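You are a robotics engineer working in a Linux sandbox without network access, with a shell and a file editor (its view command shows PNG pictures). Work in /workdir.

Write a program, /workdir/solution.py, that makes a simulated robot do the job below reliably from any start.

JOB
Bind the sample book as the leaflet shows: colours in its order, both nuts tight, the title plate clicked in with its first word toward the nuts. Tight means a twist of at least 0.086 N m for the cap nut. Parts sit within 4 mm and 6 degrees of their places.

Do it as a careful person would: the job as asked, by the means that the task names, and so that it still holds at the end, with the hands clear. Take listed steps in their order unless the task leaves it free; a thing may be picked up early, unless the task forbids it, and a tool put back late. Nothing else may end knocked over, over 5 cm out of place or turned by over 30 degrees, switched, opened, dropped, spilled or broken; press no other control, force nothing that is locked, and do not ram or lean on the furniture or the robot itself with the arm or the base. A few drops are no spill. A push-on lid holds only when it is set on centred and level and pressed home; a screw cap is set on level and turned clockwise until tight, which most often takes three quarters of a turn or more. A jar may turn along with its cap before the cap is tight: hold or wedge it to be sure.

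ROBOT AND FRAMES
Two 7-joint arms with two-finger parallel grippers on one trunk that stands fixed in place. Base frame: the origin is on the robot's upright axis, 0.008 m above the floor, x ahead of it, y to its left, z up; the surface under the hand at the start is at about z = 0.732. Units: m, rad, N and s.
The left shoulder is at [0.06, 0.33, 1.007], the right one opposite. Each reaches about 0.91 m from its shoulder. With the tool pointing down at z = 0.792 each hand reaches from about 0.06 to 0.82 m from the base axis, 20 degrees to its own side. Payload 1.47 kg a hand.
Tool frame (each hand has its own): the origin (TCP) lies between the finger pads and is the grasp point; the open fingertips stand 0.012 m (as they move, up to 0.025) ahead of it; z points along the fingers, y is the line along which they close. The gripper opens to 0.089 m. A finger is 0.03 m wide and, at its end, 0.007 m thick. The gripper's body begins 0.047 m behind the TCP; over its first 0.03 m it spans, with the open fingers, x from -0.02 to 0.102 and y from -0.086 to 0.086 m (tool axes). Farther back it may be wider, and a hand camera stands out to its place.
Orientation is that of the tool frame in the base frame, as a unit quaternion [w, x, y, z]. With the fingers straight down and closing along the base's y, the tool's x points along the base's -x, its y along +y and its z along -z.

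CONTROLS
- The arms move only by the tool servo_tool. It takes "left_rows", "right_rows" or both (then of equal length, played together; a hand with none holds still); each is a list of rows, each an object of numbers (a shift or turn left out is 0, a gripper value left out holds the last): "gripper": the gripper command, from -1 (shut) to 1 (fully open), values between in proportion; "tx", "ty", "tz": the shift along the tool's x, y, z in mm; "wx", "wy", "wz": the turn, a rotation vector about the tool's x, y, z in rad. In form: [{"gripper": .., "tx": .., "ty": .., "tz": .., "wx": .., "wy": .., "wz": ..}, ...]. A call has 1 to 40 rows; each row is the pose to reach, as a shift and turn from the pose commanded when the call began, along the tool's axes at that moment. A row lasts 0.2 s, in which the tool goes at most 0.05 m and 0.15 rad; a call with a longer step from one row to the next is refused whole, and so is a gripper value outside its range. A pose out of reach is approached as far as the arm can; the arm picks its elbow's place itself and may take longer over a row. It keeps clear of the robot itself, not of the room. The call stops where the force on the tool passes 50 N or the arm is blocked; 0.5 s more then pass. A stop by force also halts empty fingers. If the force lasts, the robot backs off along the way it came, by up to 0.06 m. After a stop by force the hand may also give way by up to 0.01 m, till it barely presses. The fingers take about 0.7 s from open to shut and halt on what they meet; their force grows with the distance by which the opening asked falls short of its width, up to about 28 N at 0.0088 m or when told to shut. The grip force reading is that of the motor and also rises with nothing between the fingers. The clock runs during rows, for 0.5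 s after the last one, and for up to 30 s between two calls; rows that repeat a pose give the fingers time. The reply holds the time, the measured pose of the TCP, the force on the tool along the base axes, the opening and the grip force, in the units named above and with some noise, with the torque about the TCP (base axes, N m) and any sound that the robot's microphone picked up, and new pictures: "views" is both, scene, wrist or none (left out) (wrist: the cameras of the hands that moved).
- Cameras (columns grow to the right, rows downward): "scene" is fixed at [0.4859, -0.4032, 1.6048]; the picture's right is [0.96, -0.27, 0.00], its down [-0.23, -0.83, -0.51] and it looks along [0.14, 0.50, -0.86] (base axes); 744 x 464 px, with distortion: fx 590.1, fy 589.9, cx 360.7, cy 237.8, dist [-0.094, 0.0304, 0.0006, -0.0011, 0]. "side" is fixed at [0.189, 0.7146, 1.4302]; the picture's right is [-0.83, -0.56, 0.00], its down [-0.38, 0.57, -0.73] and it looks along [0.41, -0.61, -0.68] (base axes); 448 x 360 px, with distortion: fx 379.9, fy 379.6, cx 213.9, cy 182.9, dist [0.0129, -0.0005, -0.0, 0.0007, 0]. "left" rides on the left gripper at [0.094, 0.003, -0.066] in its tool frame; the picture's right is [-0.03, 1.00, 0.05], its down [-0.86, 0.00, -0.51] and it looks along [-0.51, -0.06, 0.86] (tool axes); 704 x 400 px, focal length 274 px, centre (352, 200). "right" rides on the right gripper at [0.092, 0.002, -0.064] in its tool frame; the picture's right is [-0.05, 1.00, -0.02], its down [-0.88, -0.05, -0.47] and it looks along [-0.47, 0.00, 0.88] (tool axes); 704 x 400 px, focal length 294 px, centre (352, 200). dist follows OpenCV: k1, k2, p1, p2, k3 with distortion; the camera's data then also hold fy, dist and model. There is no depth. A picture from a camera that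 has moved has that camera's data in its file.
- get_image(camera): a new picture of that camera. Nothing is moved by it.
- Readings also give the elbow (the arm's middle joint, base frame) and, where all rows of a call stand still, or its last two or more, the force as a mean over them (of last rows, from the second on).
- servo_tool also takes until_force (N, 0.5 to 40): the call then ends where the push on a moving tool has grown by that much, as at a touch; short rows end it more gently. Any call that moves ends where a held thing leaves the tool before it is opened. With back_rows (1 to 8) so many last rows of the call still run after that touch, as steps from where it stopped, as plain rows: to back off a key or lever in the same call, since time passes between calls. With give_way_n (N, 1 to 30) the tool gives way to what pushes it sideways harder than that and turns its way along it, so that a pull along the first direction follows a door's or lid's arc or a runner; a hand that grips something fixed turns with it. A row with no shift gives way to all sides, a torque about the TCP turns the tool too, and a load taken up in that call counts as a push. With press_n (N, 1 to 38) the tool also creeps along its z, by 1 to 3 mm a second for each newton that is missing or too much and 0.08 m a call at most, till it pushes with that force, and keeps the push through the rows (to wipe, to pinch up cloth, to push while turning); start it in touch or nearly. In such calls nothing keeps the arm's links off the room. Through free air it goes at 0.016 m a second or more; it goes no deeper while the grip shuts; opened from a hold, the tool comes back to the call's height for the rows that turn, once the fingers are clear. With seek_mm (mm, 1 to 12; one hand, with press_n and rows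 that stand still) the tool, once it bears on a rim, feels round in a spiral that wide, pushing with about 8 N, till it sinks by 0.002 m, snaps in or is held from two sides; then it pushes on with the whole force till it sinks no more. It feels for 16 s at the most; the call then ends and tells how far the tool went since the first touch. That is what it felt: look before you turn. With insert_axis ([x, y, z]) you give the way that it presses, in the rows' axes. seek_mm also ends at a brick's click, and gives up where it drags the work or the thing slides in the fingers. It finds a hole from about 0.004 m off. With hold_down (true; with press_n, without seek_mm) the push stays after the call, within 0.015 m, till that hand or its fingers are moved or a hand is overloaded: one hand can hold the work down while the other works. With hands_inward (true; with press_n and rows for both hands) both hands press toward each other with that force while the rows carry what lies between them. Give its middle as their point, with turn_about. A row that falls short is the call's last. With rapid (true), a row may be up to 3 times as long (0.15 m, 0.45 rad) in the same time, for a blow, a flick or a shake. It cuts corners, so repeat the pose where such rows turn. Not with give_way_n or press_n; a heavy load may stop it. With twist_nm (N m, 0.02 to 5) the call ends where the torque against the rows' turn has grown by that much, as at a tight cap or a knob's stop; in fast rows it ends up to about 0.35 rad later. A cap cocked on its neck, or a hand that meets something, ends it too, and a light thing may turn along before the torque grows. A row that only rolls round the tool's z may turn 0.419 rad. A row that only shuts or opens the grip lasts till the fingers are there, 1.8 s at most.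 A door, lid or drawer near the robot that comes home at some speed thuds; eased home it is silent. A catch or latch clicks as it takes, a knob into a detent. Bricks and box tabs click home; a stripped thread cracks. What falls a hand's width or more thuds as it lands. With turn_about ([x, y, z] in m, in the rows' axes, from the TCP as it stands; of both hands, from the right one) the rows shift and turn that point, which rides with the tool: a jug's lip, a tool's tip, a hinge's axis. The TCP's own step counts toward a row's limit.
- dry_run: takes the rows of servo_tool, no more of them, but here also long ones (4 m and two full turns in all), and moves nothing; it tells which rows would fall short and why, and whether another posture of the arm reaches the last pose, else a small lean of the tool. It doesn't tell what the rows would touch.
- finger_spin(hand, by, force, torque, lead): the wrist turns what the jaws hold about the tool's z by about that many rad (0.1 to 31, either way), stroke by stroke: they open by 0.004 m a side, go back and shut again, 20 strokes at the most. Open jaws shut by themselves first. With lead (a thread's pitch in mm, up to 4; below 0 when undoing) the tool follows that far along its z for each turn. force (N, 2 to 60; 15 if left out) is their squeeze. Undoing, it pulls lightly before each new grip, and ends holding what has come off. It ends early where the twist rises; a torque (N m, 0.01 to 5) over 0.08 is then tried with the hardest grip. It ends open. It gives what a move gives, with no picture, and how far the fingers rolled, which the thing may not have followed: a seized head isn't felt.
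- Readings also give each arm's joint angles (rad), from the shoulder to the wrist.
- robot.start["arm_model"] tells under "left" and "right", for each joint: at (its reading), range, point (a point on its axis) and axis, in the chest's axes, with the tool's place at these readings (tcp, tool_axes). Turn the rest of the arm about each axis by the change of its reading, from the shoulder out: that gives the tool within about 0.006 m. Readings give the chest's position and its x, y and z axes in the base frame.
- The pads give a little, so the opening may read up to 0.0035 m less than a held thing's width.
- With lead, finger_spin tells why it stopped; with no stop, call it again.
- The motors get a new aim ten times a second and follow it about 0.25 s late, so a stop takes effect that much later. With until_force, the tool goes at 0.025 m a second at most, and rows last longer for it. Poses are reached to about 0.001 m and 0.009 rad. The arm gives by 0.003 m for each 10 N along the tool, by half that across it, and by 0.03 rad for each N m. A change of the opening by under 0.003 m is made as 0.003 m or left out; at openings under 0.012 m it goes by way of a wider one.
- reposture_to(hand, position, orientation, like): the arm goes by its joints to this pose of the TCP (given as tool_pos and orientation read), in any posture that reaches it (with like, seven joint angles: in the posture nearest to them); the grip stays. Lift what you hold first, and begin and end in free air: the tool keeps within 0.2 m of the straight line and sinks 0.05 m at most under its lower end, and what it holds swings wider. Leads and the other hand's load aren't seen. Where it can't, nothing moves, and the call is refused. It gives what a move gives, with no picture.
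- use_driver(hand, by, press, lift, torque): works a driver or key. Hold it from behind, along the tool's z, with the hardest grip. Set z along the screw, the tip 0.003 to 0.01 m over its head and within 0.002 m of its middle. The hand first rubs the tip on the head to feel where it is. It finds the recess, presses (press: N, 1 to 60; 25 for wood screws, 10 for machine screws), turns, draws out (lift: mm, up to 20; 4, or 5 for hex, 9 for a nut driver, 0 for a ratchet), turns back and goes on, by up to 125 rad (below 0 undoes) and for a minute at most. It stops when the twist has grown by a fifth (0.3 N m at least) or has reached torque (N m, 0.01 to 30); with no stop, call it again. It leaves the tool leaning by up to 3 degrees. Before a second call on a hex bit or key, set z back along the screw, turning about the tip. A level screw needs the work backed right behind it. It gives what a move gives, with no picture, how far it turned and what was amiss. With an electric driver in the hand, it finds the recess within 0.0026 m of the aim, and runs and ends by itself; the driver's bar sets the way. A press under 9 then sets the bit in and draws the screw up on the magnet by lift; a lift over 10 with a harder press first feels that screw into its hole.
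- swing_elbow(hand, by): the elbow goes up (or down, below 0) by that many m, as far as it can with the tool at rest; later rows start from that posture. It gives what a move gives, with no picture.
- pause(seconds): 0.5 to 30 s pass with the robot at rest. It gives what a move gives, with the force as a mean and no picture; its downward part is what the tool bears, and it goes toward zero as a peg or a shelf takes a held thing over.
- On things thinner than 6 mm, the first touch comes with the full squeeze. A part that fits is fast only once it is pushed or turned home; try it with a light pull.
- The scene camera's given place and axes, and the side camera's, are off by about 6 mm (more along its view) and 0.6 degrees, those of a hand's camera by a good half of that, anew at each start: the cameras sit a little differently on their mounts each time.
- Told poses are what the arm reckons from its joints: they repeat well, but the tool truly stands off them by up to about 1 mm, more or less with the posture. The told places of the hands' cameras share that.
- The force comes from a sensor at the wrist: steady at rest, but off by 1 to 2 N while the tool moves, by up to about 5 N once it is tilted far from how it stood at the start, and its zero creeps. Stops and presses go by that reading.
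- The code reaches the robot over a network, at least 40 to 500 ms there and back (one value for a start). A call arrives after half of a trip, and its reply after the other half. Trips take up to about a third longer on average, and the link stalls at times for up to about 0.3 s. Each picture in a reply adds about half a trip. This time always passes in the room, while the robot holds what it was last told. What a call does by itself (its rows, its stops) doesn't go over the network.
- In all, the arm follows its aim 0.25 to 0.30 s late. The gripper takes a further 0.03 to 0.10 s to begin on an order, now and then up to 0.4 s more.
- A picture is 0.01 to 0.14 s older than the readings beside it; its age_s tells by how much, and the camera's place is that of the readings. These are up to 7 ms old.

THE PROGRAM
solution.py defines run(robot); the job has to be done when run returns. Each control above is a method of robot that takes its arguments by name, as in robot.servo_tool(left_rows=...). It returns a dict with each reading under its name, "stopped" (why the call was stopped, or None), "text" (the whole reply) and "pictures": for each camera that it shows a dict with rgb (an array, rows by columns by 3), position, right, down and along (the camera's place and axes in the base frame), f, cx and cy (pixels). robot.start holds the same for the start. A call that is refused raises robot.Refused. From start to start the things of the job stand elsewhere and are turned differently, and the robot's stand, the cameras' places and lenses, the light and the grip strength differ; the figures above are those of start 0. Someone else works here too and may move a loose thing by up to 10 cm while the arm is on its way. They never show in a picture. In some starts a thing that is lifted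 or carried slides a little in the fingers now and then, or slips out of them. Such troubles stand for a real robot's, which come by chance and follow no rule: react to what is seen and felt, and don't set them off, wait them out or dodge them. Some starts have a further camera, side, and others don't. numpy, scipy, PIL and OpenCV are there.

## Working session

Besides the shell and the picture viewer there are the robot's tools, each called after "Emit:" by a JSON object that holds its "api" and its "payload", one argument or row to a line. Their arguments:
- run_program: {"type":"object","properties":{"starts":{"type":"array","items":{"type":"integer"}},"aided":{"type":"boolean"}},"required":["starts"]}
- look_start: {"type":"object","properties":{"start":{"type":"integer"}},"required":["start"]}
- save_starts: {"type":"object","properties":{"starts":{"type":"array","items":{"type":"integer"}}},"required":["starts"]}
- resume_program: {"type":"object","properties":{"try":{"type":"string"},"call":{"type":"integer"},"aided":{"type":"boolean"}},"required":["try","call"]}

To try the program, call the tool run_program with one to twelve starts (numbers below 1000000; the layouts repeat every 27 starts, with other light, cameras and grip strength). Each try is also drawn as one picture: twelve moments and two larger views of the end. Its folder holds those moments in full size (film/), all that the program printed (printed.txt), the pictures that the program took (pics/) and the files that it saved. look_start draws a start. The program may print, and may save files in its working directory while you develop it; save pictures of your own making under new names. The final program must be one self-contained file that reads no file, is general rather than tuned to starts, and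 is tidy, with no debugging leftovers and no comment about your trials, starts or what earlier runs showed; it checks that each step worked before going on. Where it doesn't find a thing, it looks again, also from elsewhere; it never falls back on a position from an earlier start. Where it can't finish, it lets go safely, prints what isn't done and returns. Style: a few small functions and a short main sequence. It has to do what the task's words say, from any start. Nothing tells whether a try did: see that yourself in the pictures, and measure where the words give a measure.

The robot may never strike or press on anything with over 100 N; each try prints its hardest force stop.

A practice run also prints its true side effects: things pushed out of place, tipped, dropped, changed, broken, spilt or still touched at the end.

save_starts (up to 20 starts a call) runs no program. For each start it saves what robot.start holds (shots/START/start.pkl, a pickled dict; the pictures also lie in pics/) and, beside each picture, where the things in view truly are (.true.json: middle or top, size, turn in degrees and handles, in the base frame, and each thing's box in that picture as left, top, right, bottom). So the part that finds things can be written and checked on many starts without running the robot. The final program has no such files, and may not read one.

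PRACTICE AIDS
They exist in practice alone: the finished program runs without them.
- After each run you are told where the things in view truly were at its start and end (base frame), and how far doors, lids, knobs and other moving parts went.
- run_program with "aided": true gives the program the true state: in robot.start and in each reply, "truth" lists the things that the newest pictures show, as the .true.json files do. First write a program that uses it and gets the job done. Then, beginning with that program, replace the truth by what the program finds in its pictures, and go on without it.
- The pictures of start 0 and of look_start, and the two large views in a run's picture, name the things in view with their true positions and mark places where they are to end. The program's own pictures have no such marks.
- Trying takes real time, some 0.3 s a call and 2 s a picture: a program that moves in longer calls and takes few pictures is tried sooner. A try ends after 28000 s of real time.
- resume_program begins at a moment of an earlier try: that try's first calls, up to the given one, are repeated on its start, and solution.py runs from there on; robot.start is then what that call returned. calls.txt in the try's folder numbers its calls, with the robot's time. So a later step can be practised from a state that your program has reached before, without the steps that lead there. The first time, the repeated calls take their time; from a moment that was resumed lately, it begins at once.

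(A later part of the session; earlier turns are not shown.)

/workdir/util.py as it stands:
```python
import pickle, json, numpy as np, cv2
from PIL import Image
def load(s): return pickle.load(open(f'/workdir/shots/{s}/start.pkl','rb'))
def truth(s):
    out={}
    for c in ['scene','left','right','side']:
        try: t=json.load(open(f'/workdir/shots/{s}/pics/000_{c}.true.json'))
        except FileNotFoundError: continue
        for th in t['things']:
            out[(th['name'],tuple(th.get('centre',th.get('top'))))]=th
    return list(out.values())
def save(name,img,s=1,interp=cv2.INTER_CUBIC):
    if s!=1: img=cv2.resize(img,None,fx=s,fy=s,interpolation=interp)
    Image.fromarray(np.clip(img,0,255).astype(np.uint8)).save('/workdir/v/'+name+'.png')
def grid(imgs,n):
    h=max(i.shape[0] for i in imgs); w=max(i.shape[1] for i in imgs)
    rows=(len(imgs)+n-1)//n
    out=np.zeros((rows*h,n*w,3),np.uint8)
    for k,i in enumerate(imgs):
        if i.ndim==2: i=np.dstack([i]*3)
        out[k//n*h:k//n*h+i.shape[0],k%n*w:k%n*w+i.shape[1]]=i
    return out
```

View /workdir/runs/003_start0/film.png

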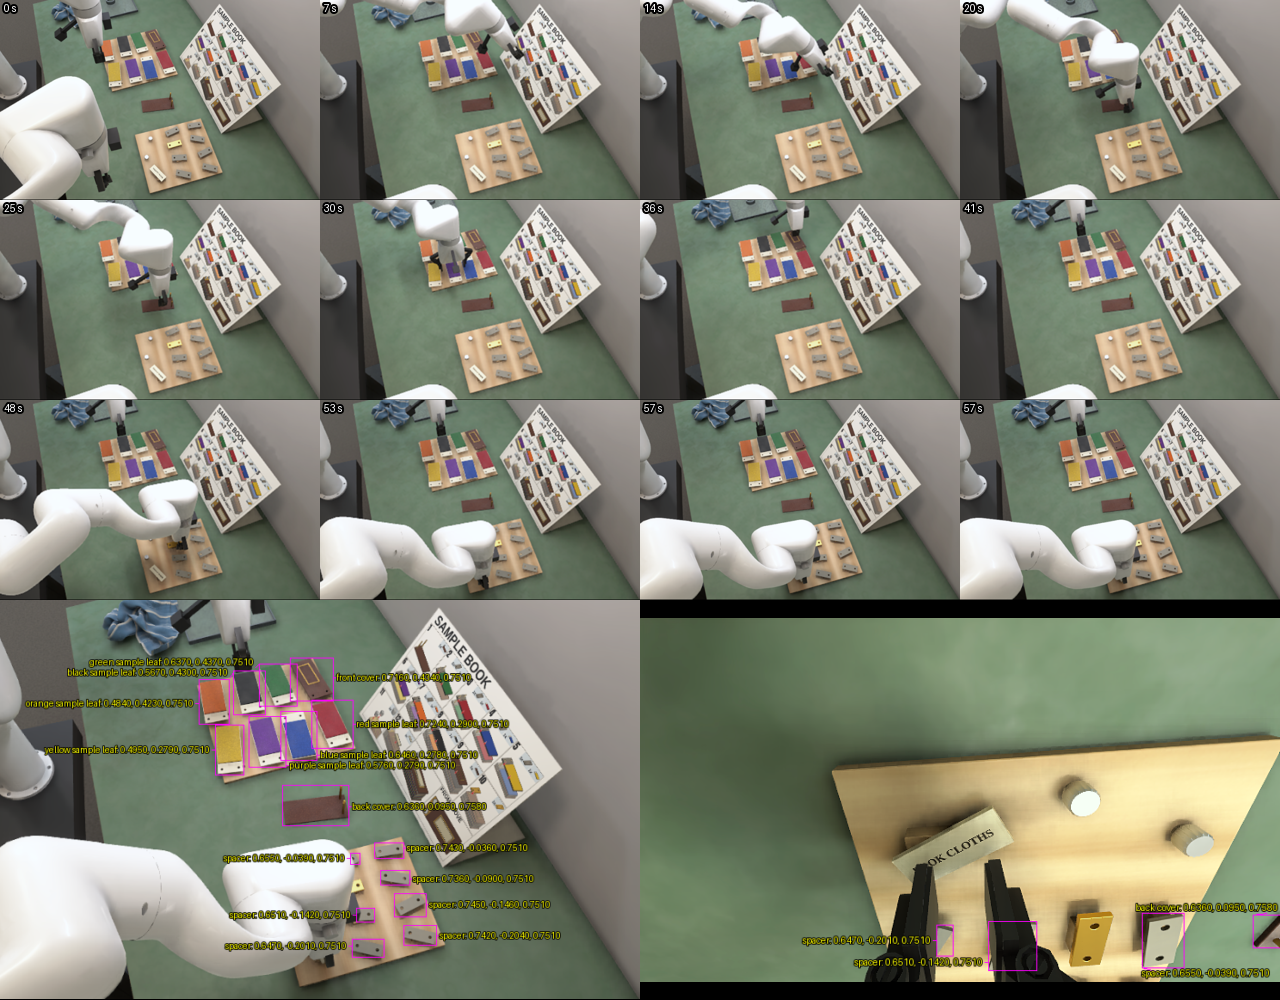

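```bash
cd /workdir; python3 -c "
from util import *
L=pickle.load(open('runs/003_start0/log.pkl','rb'))
im=[o['pictures'][c]['rgb'] for t,c,o in L]
save('a',grid([i[::-1,::-1] for i in im[:5]]+[im[5]],2),1.4)
save('b',grid(im[6:12],2),1.4)
save('c',grid(im[12:18],2),1.4)
print(L[0][2].keys(), L[0][2]['pictures']['left'].keys())
"
```

```text
dict_keys(['stopped', 'text', 'taken', 'truth', 'pictures']) dict_keys(['position', 'right', 'down', 'along', 'f', 'cx', 'cy', 'age_s', 'rgb'])
```

View /workdir/v/a.png

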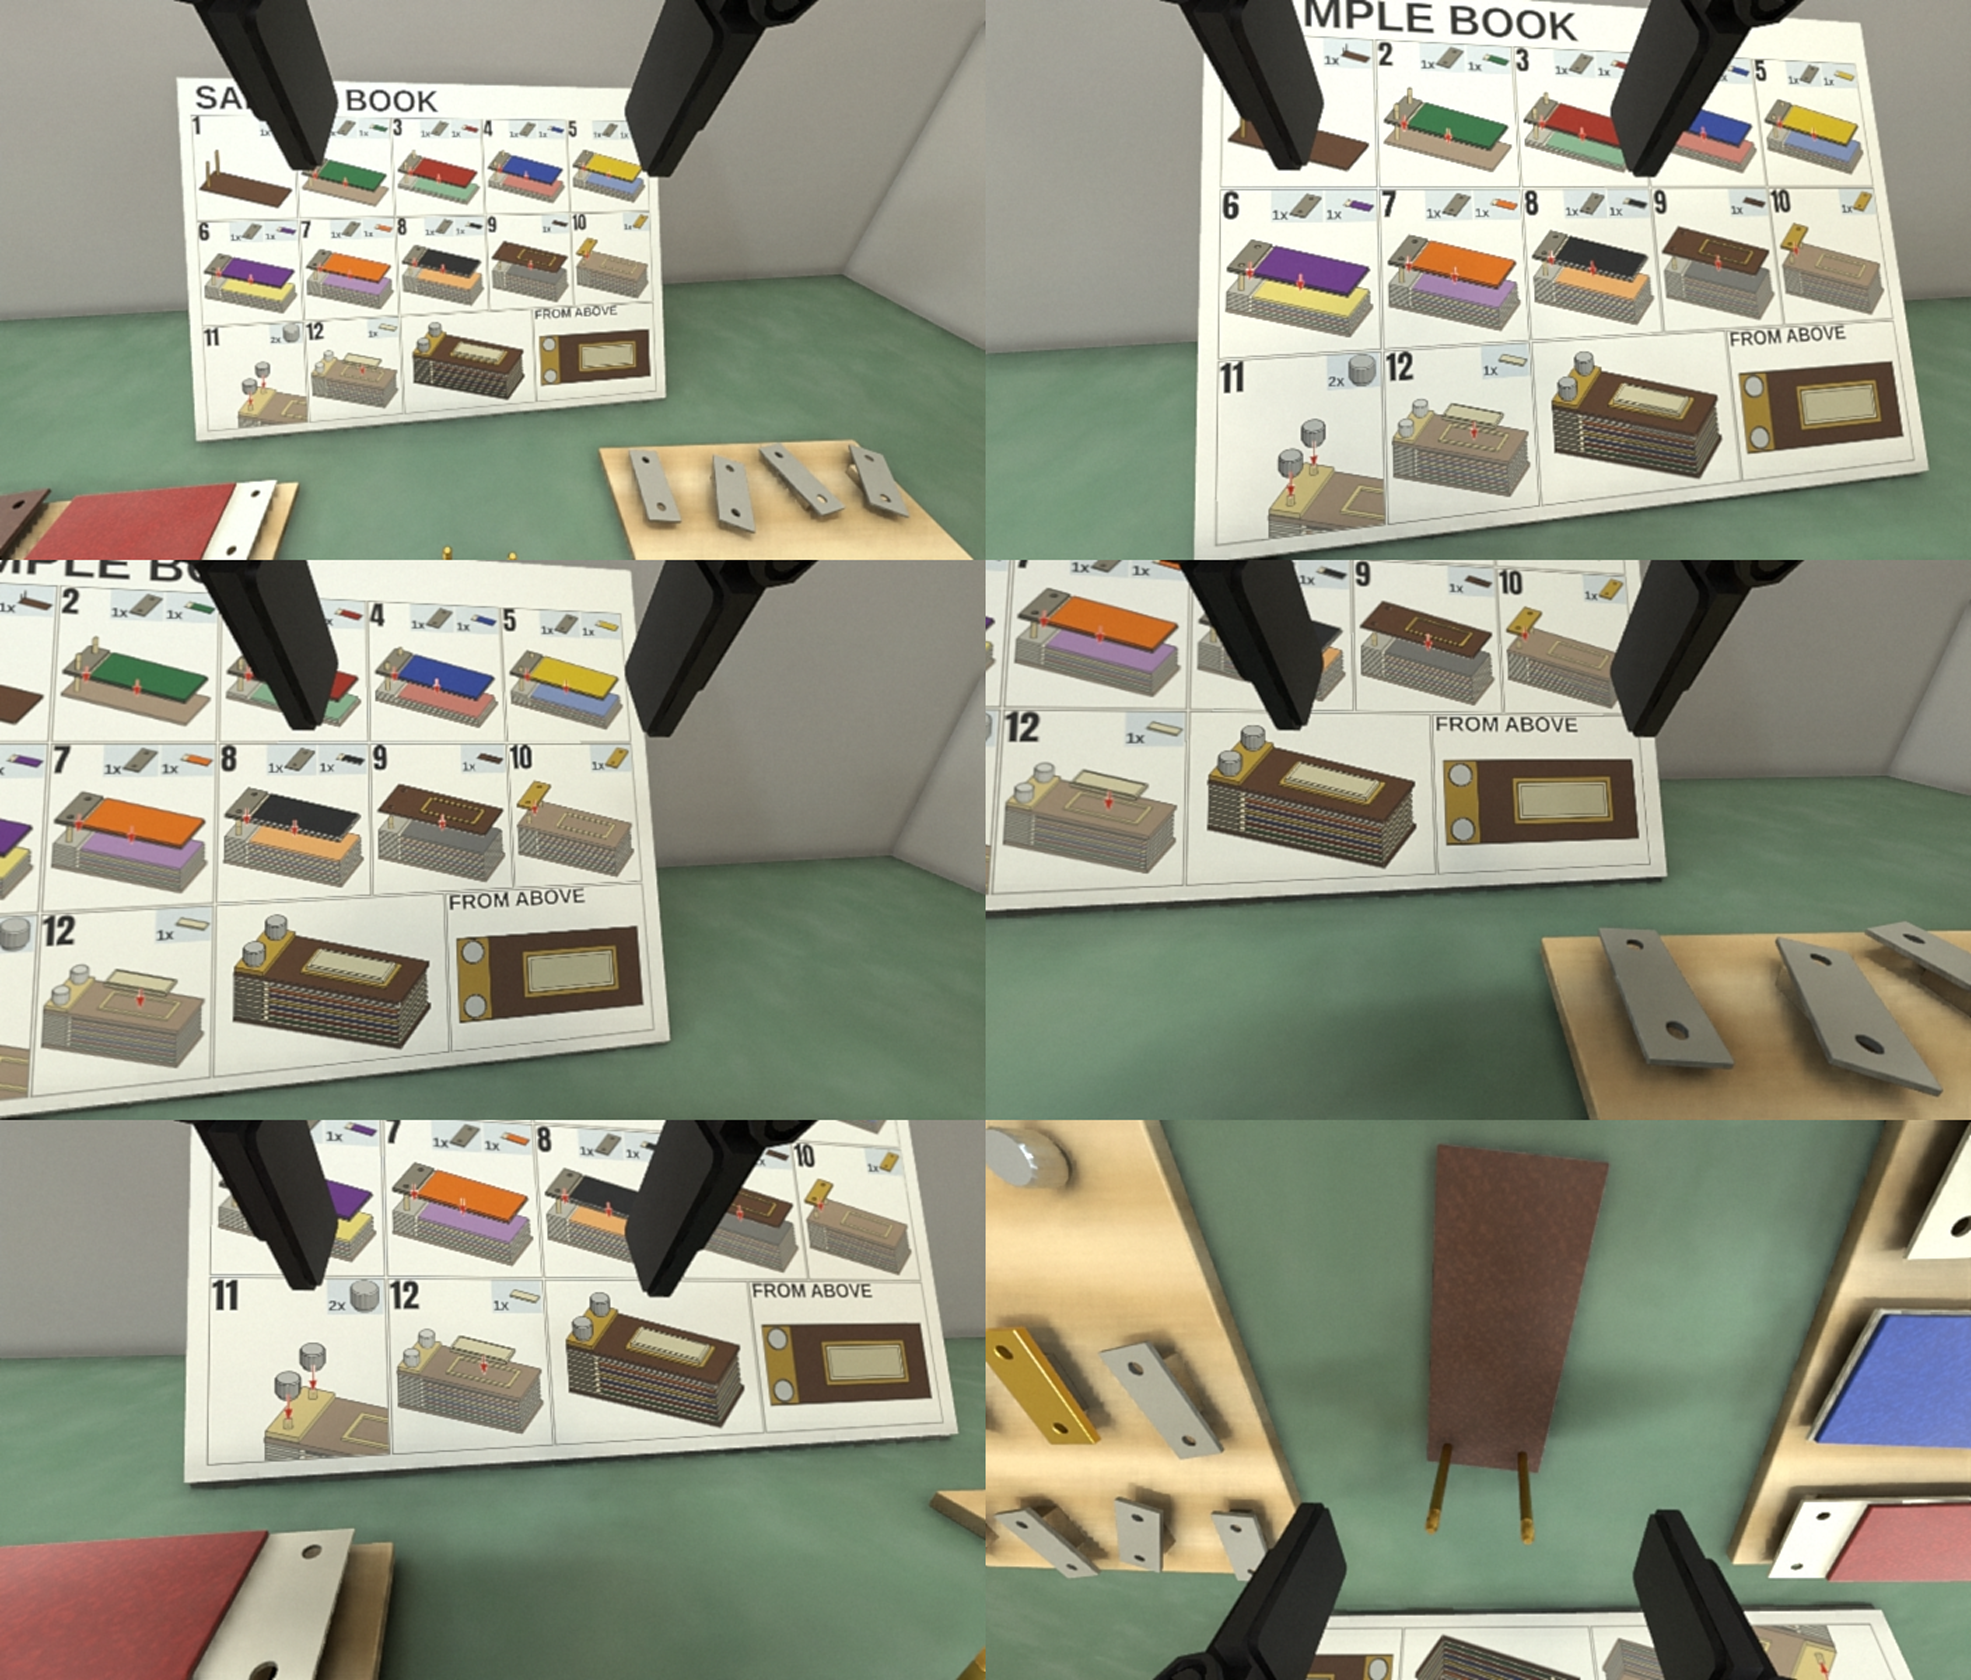

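View /workdir/v/b.png

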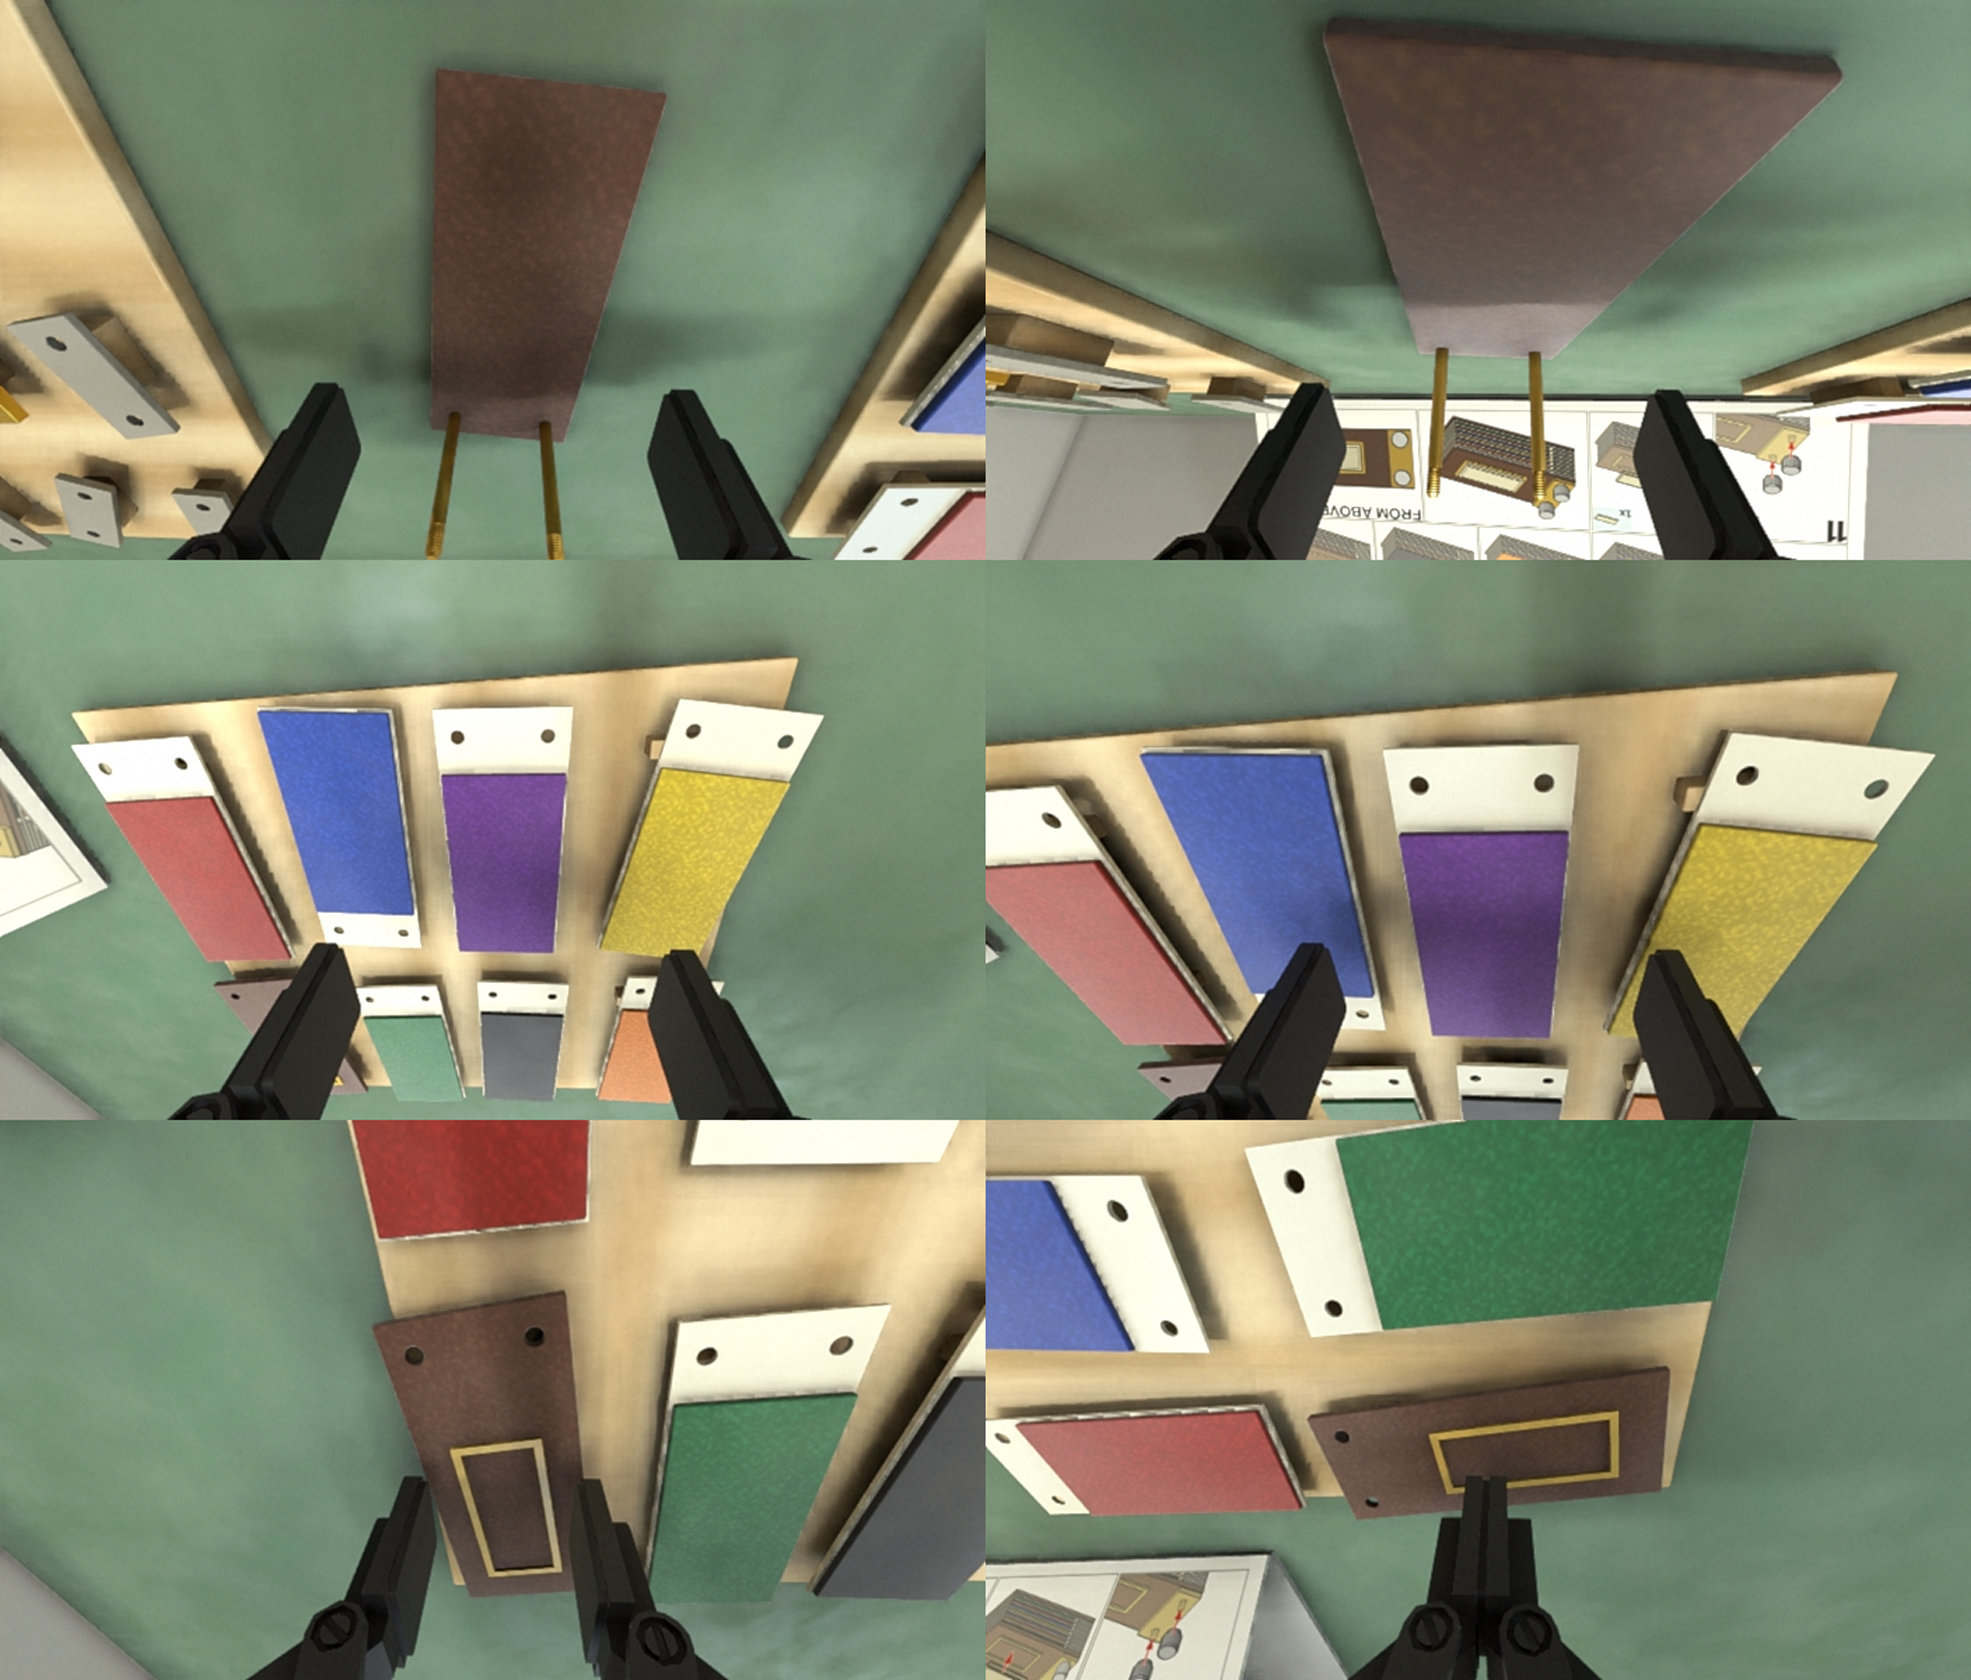

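View /workdir/v/c.png

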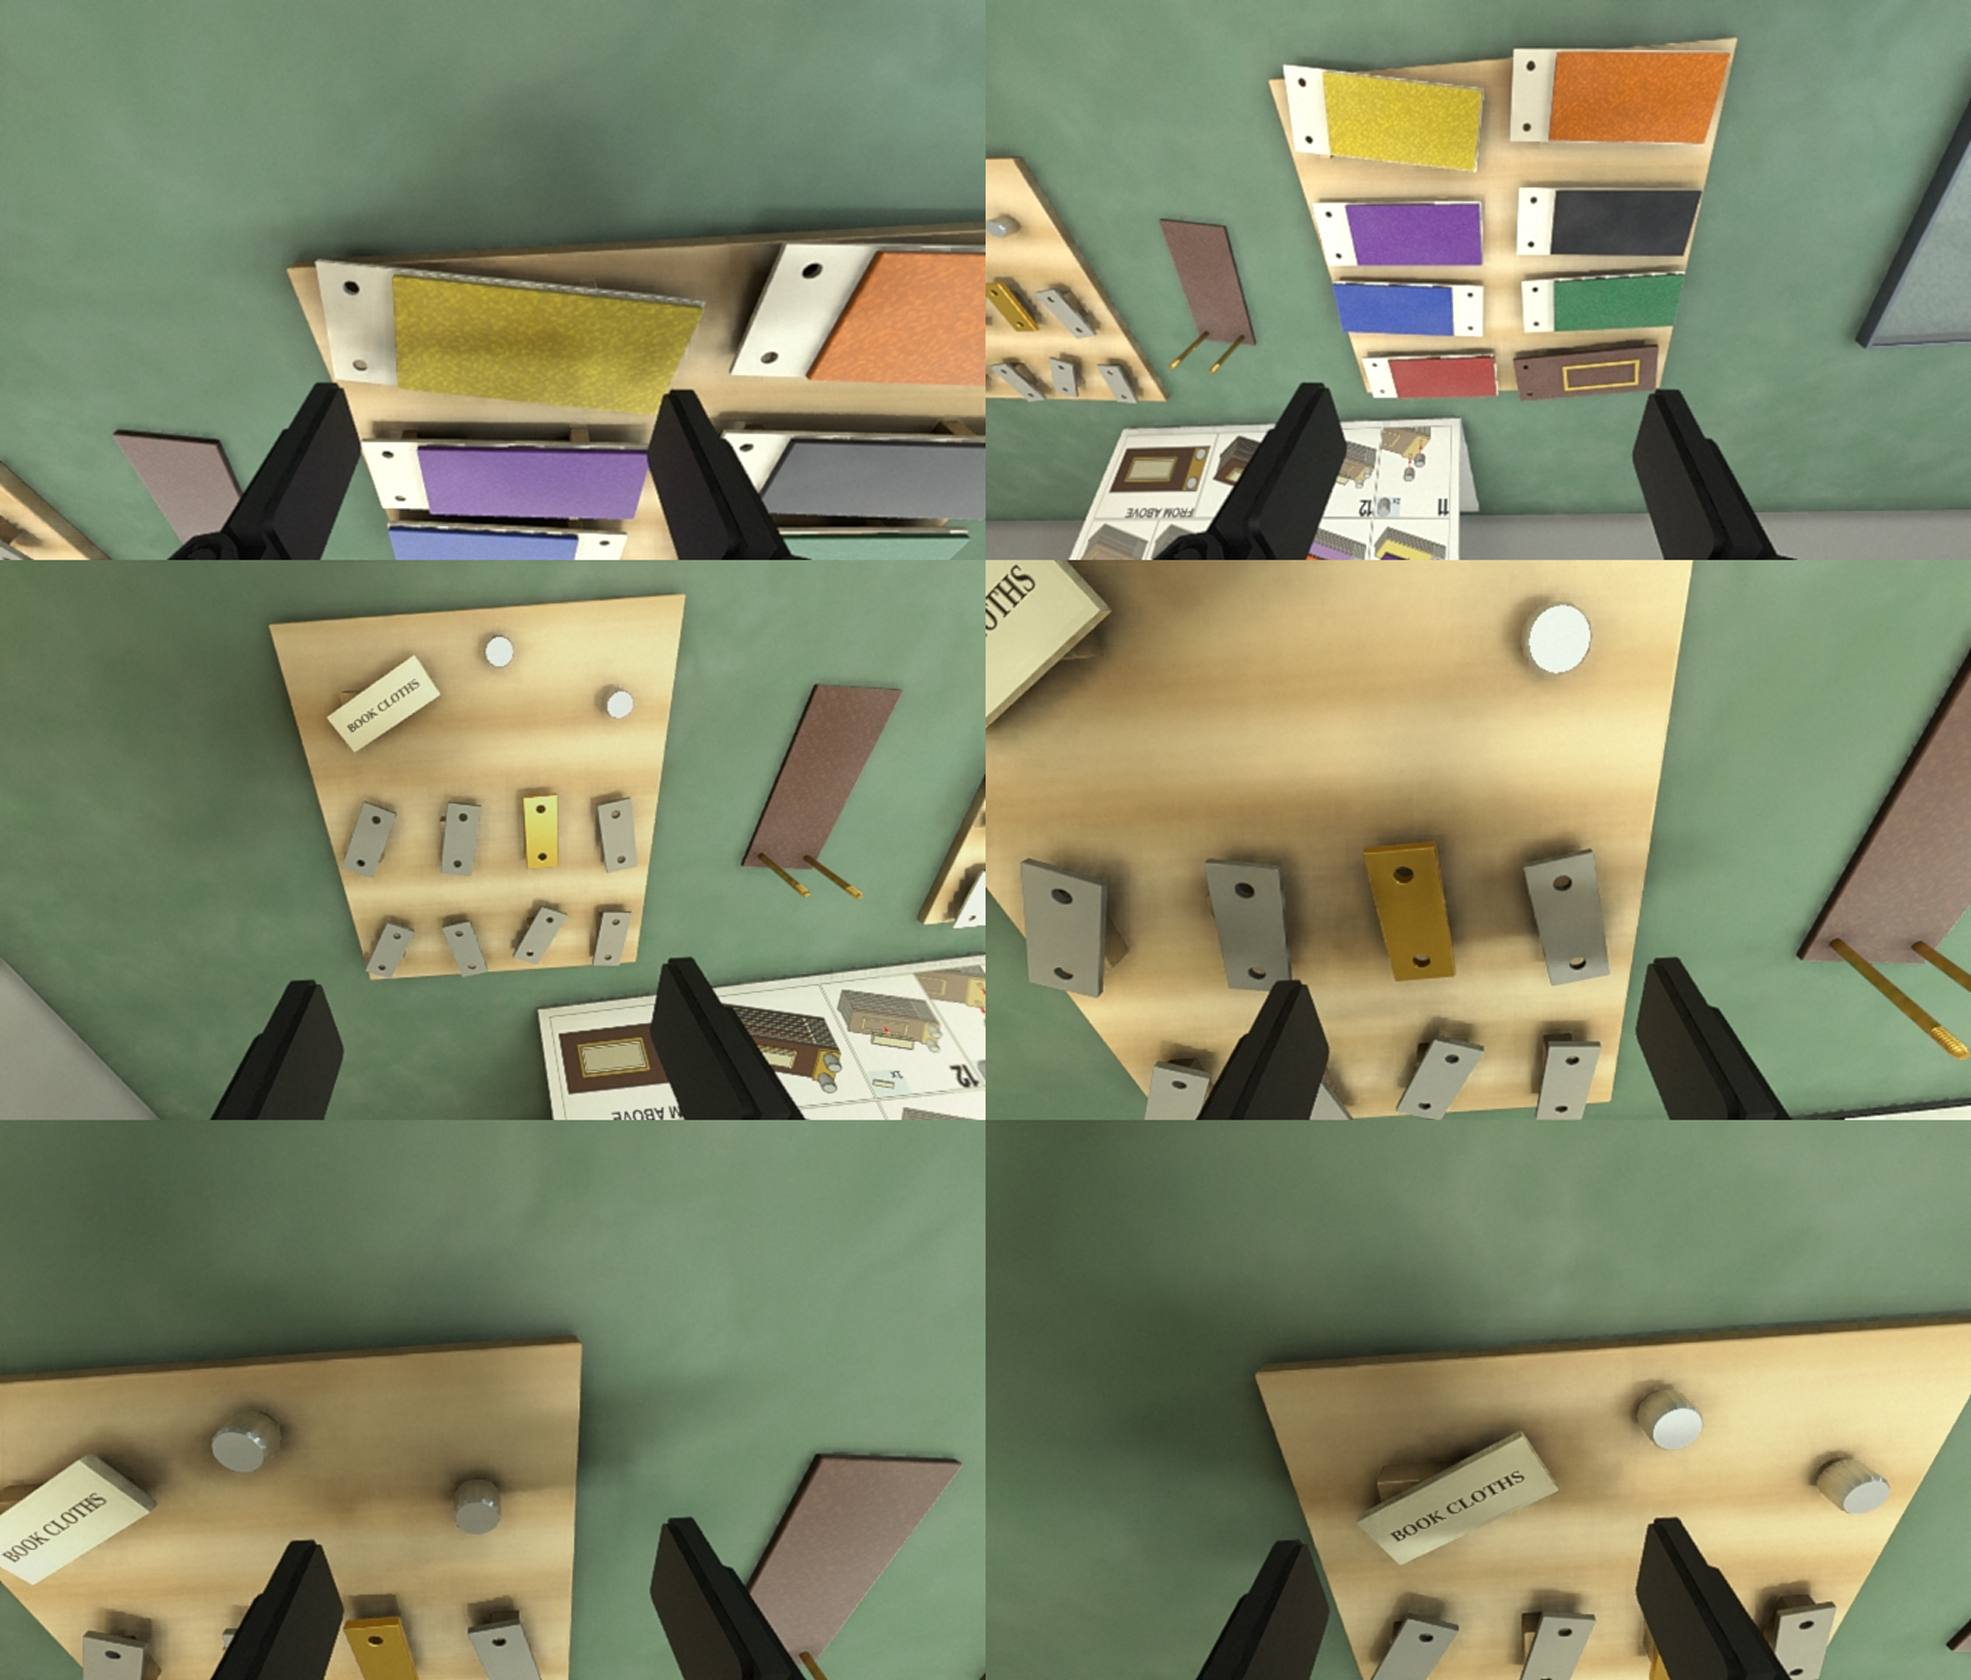

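```bash
cd /workdir; python3 -c "
from util import *
L=pickle.load(open('runs/003_start0/log.pkl','rb'))
im=[o['pictures'][c]['rgb'] for t,c,o in L]
def z(i,s): return cv2.resize(np.ascontiguousarray(i),None,fx=s,fy=s,interpolation=cv2.INTER_CUBIC)
save('a',grid([z(im[2][::-1,::-1][25:135,40:160],5),z(im[3][::-1,::-1][110:230,150:315],3.6),z(im[7][290:370,300:420],5),z(im[15][300:370,634:704],8),z(im[10][215:345,300:430],4.2),z(im[17][170:330,260:420],3.4)],3))
"
```

```text
(no output)
```

View /workdir/v/a.png

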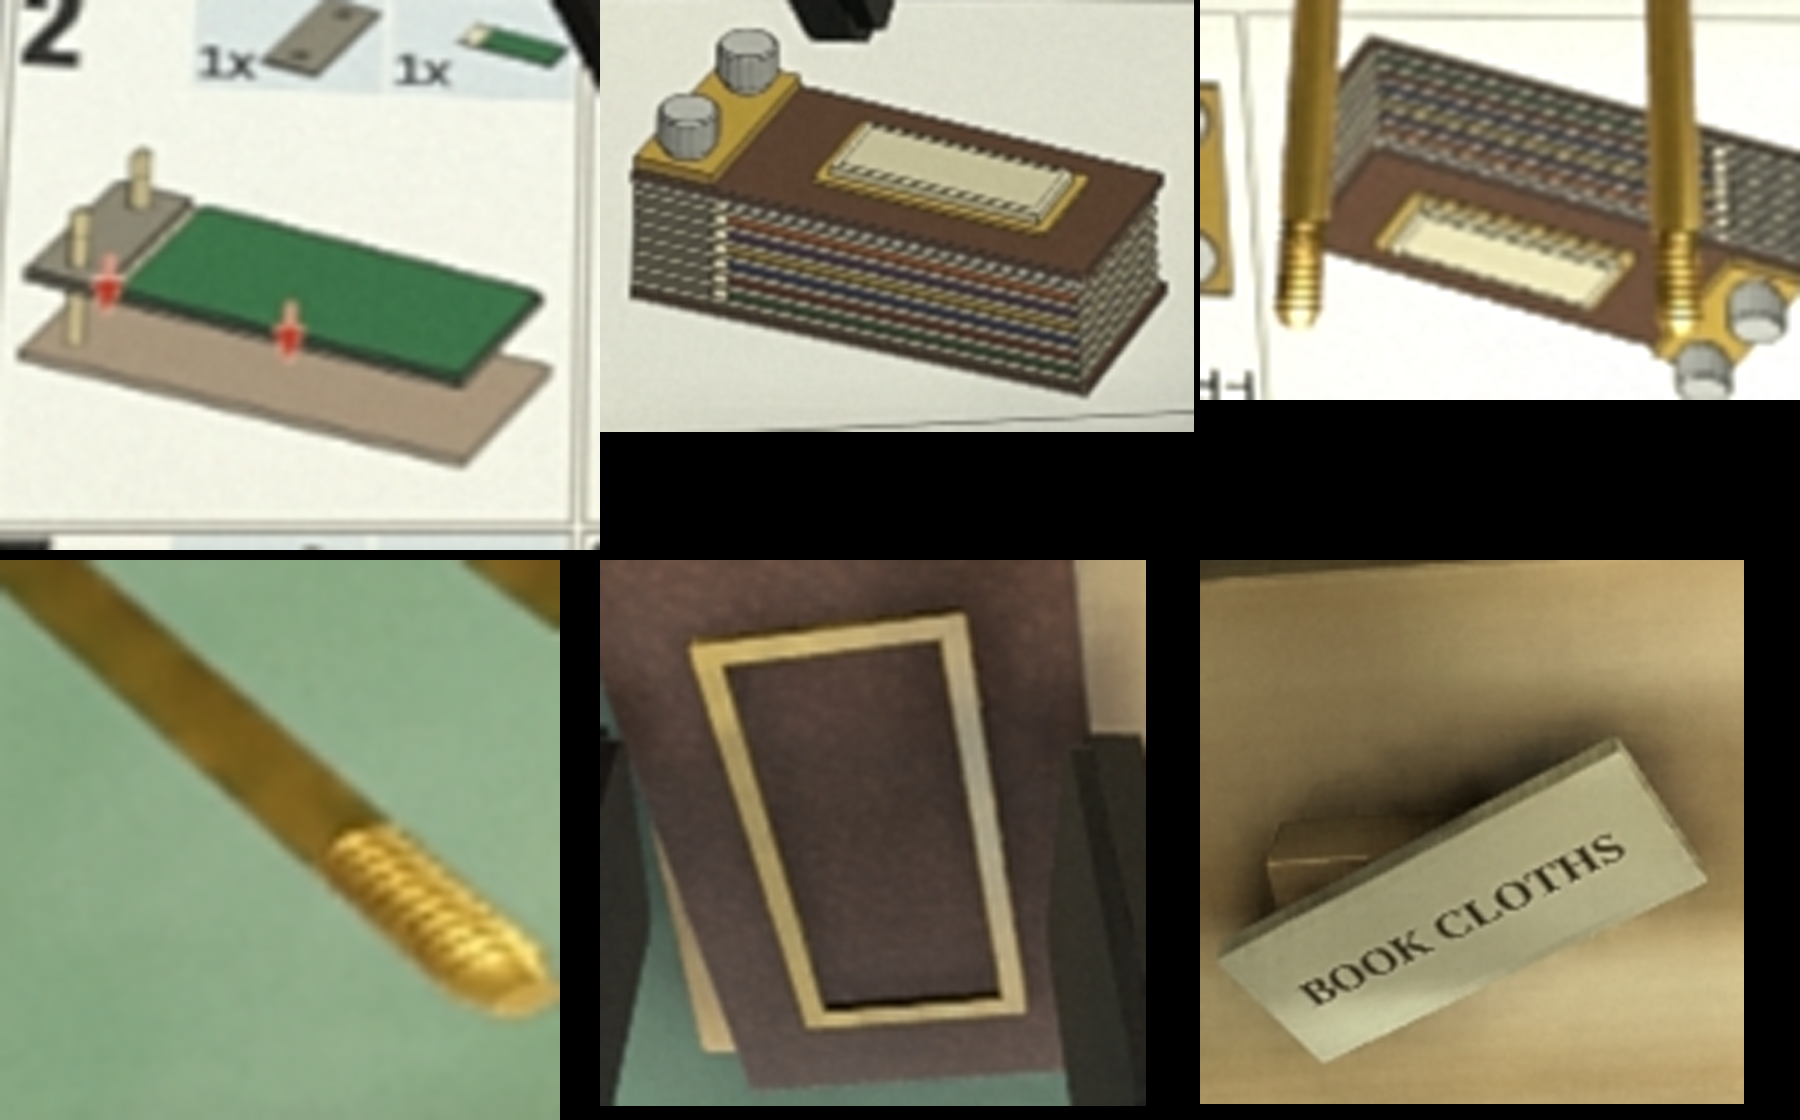

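```bash
cd /workdir; cat > reach.py <<'E'
from util import *
from scipy.spatial.transform import Rotation as Rot
def need(p,z,sh):
    # least shoulder-wrist distance for TCP p and tool axis z
    c=p-z*0.247-sh; a=c@z; r=np.linalg.norm(c-a*z)
    return np.hypot(a,r-0.076)
for s in range(27):
    for t in truth(s):
        if t['name']=='back cover': continue
        sp=t['name']=='spacer'
        sh=np.array([0.06,-0.33 if sp else 0.33,1.007]); c=np.array(t['centre'])
        d=np.linalg.norm((c-sh)[:2])
        if d<0.712: continue
        y=np.radians(t['yaw']+(90 if sp else 0)); u=np.array([np.cos(y),np.sin(y),0]); v=np.array([-u[1],u[0],0]); rad=(c-sh)*[1,1,0]/d
        if u@rad<0:u=-u
        if v@rad<0:v=-v
        best=None
        for roll in range(0,40):
            for pitch in range(0,41,5):
                z=np.cos(np.radians(pitch))*(np.array([0,0,-1])*np.cos(np.radians(roll))+v*np.sin(np.radians(roll)))+u*np.sin(np.radians(pitch))
                if need(c-u*(0 if sp else 0.03)-z*0.015,z,sh)<0.638: best=(roll,pitch);break
            if best:break
        if not sp or best[1]>10 or best[0]: print(s,t['name'][:6],c[:2],round(d,3),'phi',round(np.degrees(np.arcsin(u@rad))),best)
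E
python3 reach.py
```

```text
1 spacer [ 0.785 -0.061] 0.773 phi 64 (0, 20)
1 orange [0.781 0.409] 0.725 phi 14 (0, 10)
2 spacer [0.756 0.01 ] 0.775 phi 47 (0, 25)
3 spacer [ 0.782 -0.065] 0.769 phi 69 (0, 15)
3 black  [0.781 0.307] 0.721 phi 11 (0, 5)
3 front  [0.767 0.452] 0.717 phi 7 (0, 5)
4 green  [0.813 0.2  ] 0.764 phi 9 (10, 5)
4 spacer [ 0.789 -0.141] 0.753 phi 56 (0, 15)
4 black  [0.825 0.363] 0.766 phi 6 (11, 5)
8 yellow [0.814 0.276] 0.756 phi 1 (10, 0)
8 spacer [ 0.785 -0.045] 0.779 phi 29 (2, 40)
8 black  [0.832 0.436] 0.779 phi 23 (5, 35)
9 spacer [0.75  0.027] 0.777 phi 78 (0, 15)
9 spacer [ 0.756 -0.033] 0.757 phi 73 (0, 15)
9 front  [0.769 0.509] 0.731 phi 29 (0, 5)
10 blue s [0.825 0.291] 0.766 phi 4 (12, 0)
10 orange [0.783 0.138] 0.748 phi 4 (8, 0)
11 green  [0.873 0.335] 0.813 phi 31 (7, 40)
11 blue s [0.799 0.362] 0.74 phi 37 (0, 5)
11 orange [0.818 0.178] 0.773 phi 2 (14, 0)
12 purple [0.848 0.326] 0.788 phi 30 (1, 40)
12 orange [0.801 0.182] 0.756 phi 19 (2, 30)
12 front  [0.773 0.352] 0.713 phi 24 (0, 0)
13 yellow [0.767 0.153] 0.729 phi 3 (4, 0)
13 purple [0.803 0.3  ] 0.744 phi 6 (6, 5)
14 blue s [0.837 0.3  ] 0.778 phi 10 (13, 10)
14 front  [0.809 0.142] 0.772 phi 11 (11, 15)
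15 yellow [0.78  0.444] 0.729 phi 19 (0, 5)
16 black  [0.771 0.462] 0.723 phi 21 (0, 0)
17 green  [0.834 0.423] 0.78 phi 9 (14, 5)
17 blue s [0.815 0.26 ] 0.758 phi 2 (10, 0)
18 front  [0.772 0.354] 0.712 phi 8 (0, 0)
19 blue s [0.774 0.455] 0.725 phi 23 (0, 5)
20 orange [0.791 0.249] 0.735 phi 10 (3, 10)
20 black  [0.837 0.412] 0.781 phi 26 (2, 40)
21 blue s [0.807 0.273] 0.749 phi 13 (5, 15)
21 purple [0.772 0.11 ] 0.745 phi 8 (6, 5)
25 red sa [0.852 0.385] 0.794 phi 8 (18, 0)
25 purple [0.776 0.406] 0.72 phi 12 (0, 5)
25 black  [0.798 0.235] 0.744 phi 2 (7, 0)
```

```bash
cd /workdir; cat > dev0.py <<'E'
import numpy as np, pickle, time
from scipy.spatial.transform import Rotation as Rot
LOG=[]
def quatR(q): return Rot.from_quat([q[1],q[2],q[3],q[0]]).as_matrix()
def down(yaw,pitch=0.0,roll=0.0):
    return Rot.from_euler('z',yaw).as_matrix()@np.diag([-1.,1,-1])@Rot.from_euler('XY',[roll,-pitch]).as_matrix()
class Bot:
    def __init__(s,r): s.r=r; s.last=r.start; s.cmd={h:s.pose(h) for h in ('left','right')}
    def pose(s,h): return np.array(s.last[h+'_tool_pos']),quatR(s.last[h+'_orientation'])
    def rep(s,h,t=''):
        p,R=s.cmd[h]
        print(t,h,np.round(p,4),np.round((s.pose(h)[0]-p)*1000,1),np.round(1000*Rot.from_matrix(R.T@s.pose(h)[1]).as_rotvec()),s.last['stopped'],s.last['time_s'],s.last[h+'_force'],s.last[h+'_width'],s.last[h+'_joint angles'][3])
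    def move(s,h,p,R,grip=None,hold=0,step=0.045,**kw):
        p0,R0=s.cmd[h]; d=R0.T@(np.array(p)-p0); w=Rot.from_matrix(R0.T@R).as_rotvec()
        n=int(max(np.linalg.norm(d)/step,np.linalg.norm(w)/0.14))+1
        rows=[dict(zip(['tx','ty','tz','wx','wy','wz'],map(float,np.r_[d*1000,w]*min(1,(i+1)/n)))) for i in range(n+hold)]
        if grip is not None: rows[0]['gripper']=grip
        s.last=s.r.servo_tool(**{h+'_rows':rows},**kw)
        s.cmd[h]=(np.array(p),R); s.rep(h)
        if s.last['stopped']: s.cmd[h]=(s.pose(h)[0],R); print(s.last['text'])
    def pause(s,h,t=0.5): s.last=s.r.pause(seconds=t); s.rep(h,'  pause')
    def pic(s,c,tag=''):
        o=s.r.get_image(camera=c)['pictures'][c]; LOG.append((tag,c,o,{k:v for k,v in s.last.items() if k!='pictures'})); return o
E
cat dev0.py > solution.py; cat >> solution.py <<'E'
def run(robot):
    b=Bot(robot)
    b.move('right',[0.40,-0.35,1.0],down(0))
    for i in range(4): b.pause('right')
    b.move('left',[0.60,0.2,0.85],down(0.5))
    for i in range(4): b.pause('left')
    for d in [0.0003,0.0006,0.001,0.002,0.0015,0.0]:
        b.move('left',[0.60+d,0.2+d,0.85],down(0.5)); b.pause('left')
    for p,y,pi,ro in [((0.62,0.2,0.85),0,0,0),((0.62,0.1,0.83),0,0,0),((0.69,0.1,0.83),0,0,0),((0.62,0.2,0.85),1.0,0,0),((0.62,0.2,0.85),2.0,0,0),((0.62,0.2,0.85),3.0,0,0),((0.62,0.1,0.83),3.0,0,0),((0.66,0.09,0.81),3.0,0,0),((0.60,0.1,0.83),3.0,-0.4,0),((0.62,0.1,0.83),3.0,0,0.35),((0.62,0.1,0.83),3.0,0,-0.35),((0.62,0.1,0.83),4.5,0,0),((0.65,0.0,0.81),4.7,0.3,0),((0.57,-0.12,0.80),4.7,0.1,0),((0.62,0.1,0.83),1.5,0,0),((0.68,0.12,0.82),1.5,0.2,0),((0.58,0.3,0.80),1.5,0.3,0),((0.58,0.3,0.79),1.5,-0.2,0),((0.70,0.47,0.79),1.6,-0.2,0),((0.70,0.42,0.79),1.6,0.3,0),((0.72,0.43,0.79),0,0.4,0),((0.52,0.28,0.78),0,0.6,0)]:
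        b.move('left',p,down(y,pi,ro),hold=4); b.pause('left'); b.pic('left','cal')
    b.move('left',[0.40,0.15,0.80],down(0),hold=3)
    for g in [1,0.6,0.35,0.15,-0.2,-0.5,-0.65,-1]:
        b.move('left',[0.40,0.15,0.765],down(0),grip=g,hold=4); b.pause('left'); b.pic('left','grip')
        b.move('left',[0.40,0.15,0.738],down(0),step=0.001,until_force=2); b.pause('left')
        b.move('left',[0.40,0.15,0.765],down(0))
    b.move('left',[0.60,0.33,0.82],down(1.57),grip=1)
    for x in [0.74,0.76,0.77,0.78,0.785,0.79,0.77]:
        b.move('left',[x,0.33,0.79],down(1.57),hold=3); b.pause('left')
    print(b.last['text'])
    print(robot.dry_run(left_rows=[dict(ty=-10),dict(ty=-50),dict(ty=50)]))
    pickle.dump(LOG,open('log.pkl','wb'))
E
```

```text
(no output)
```

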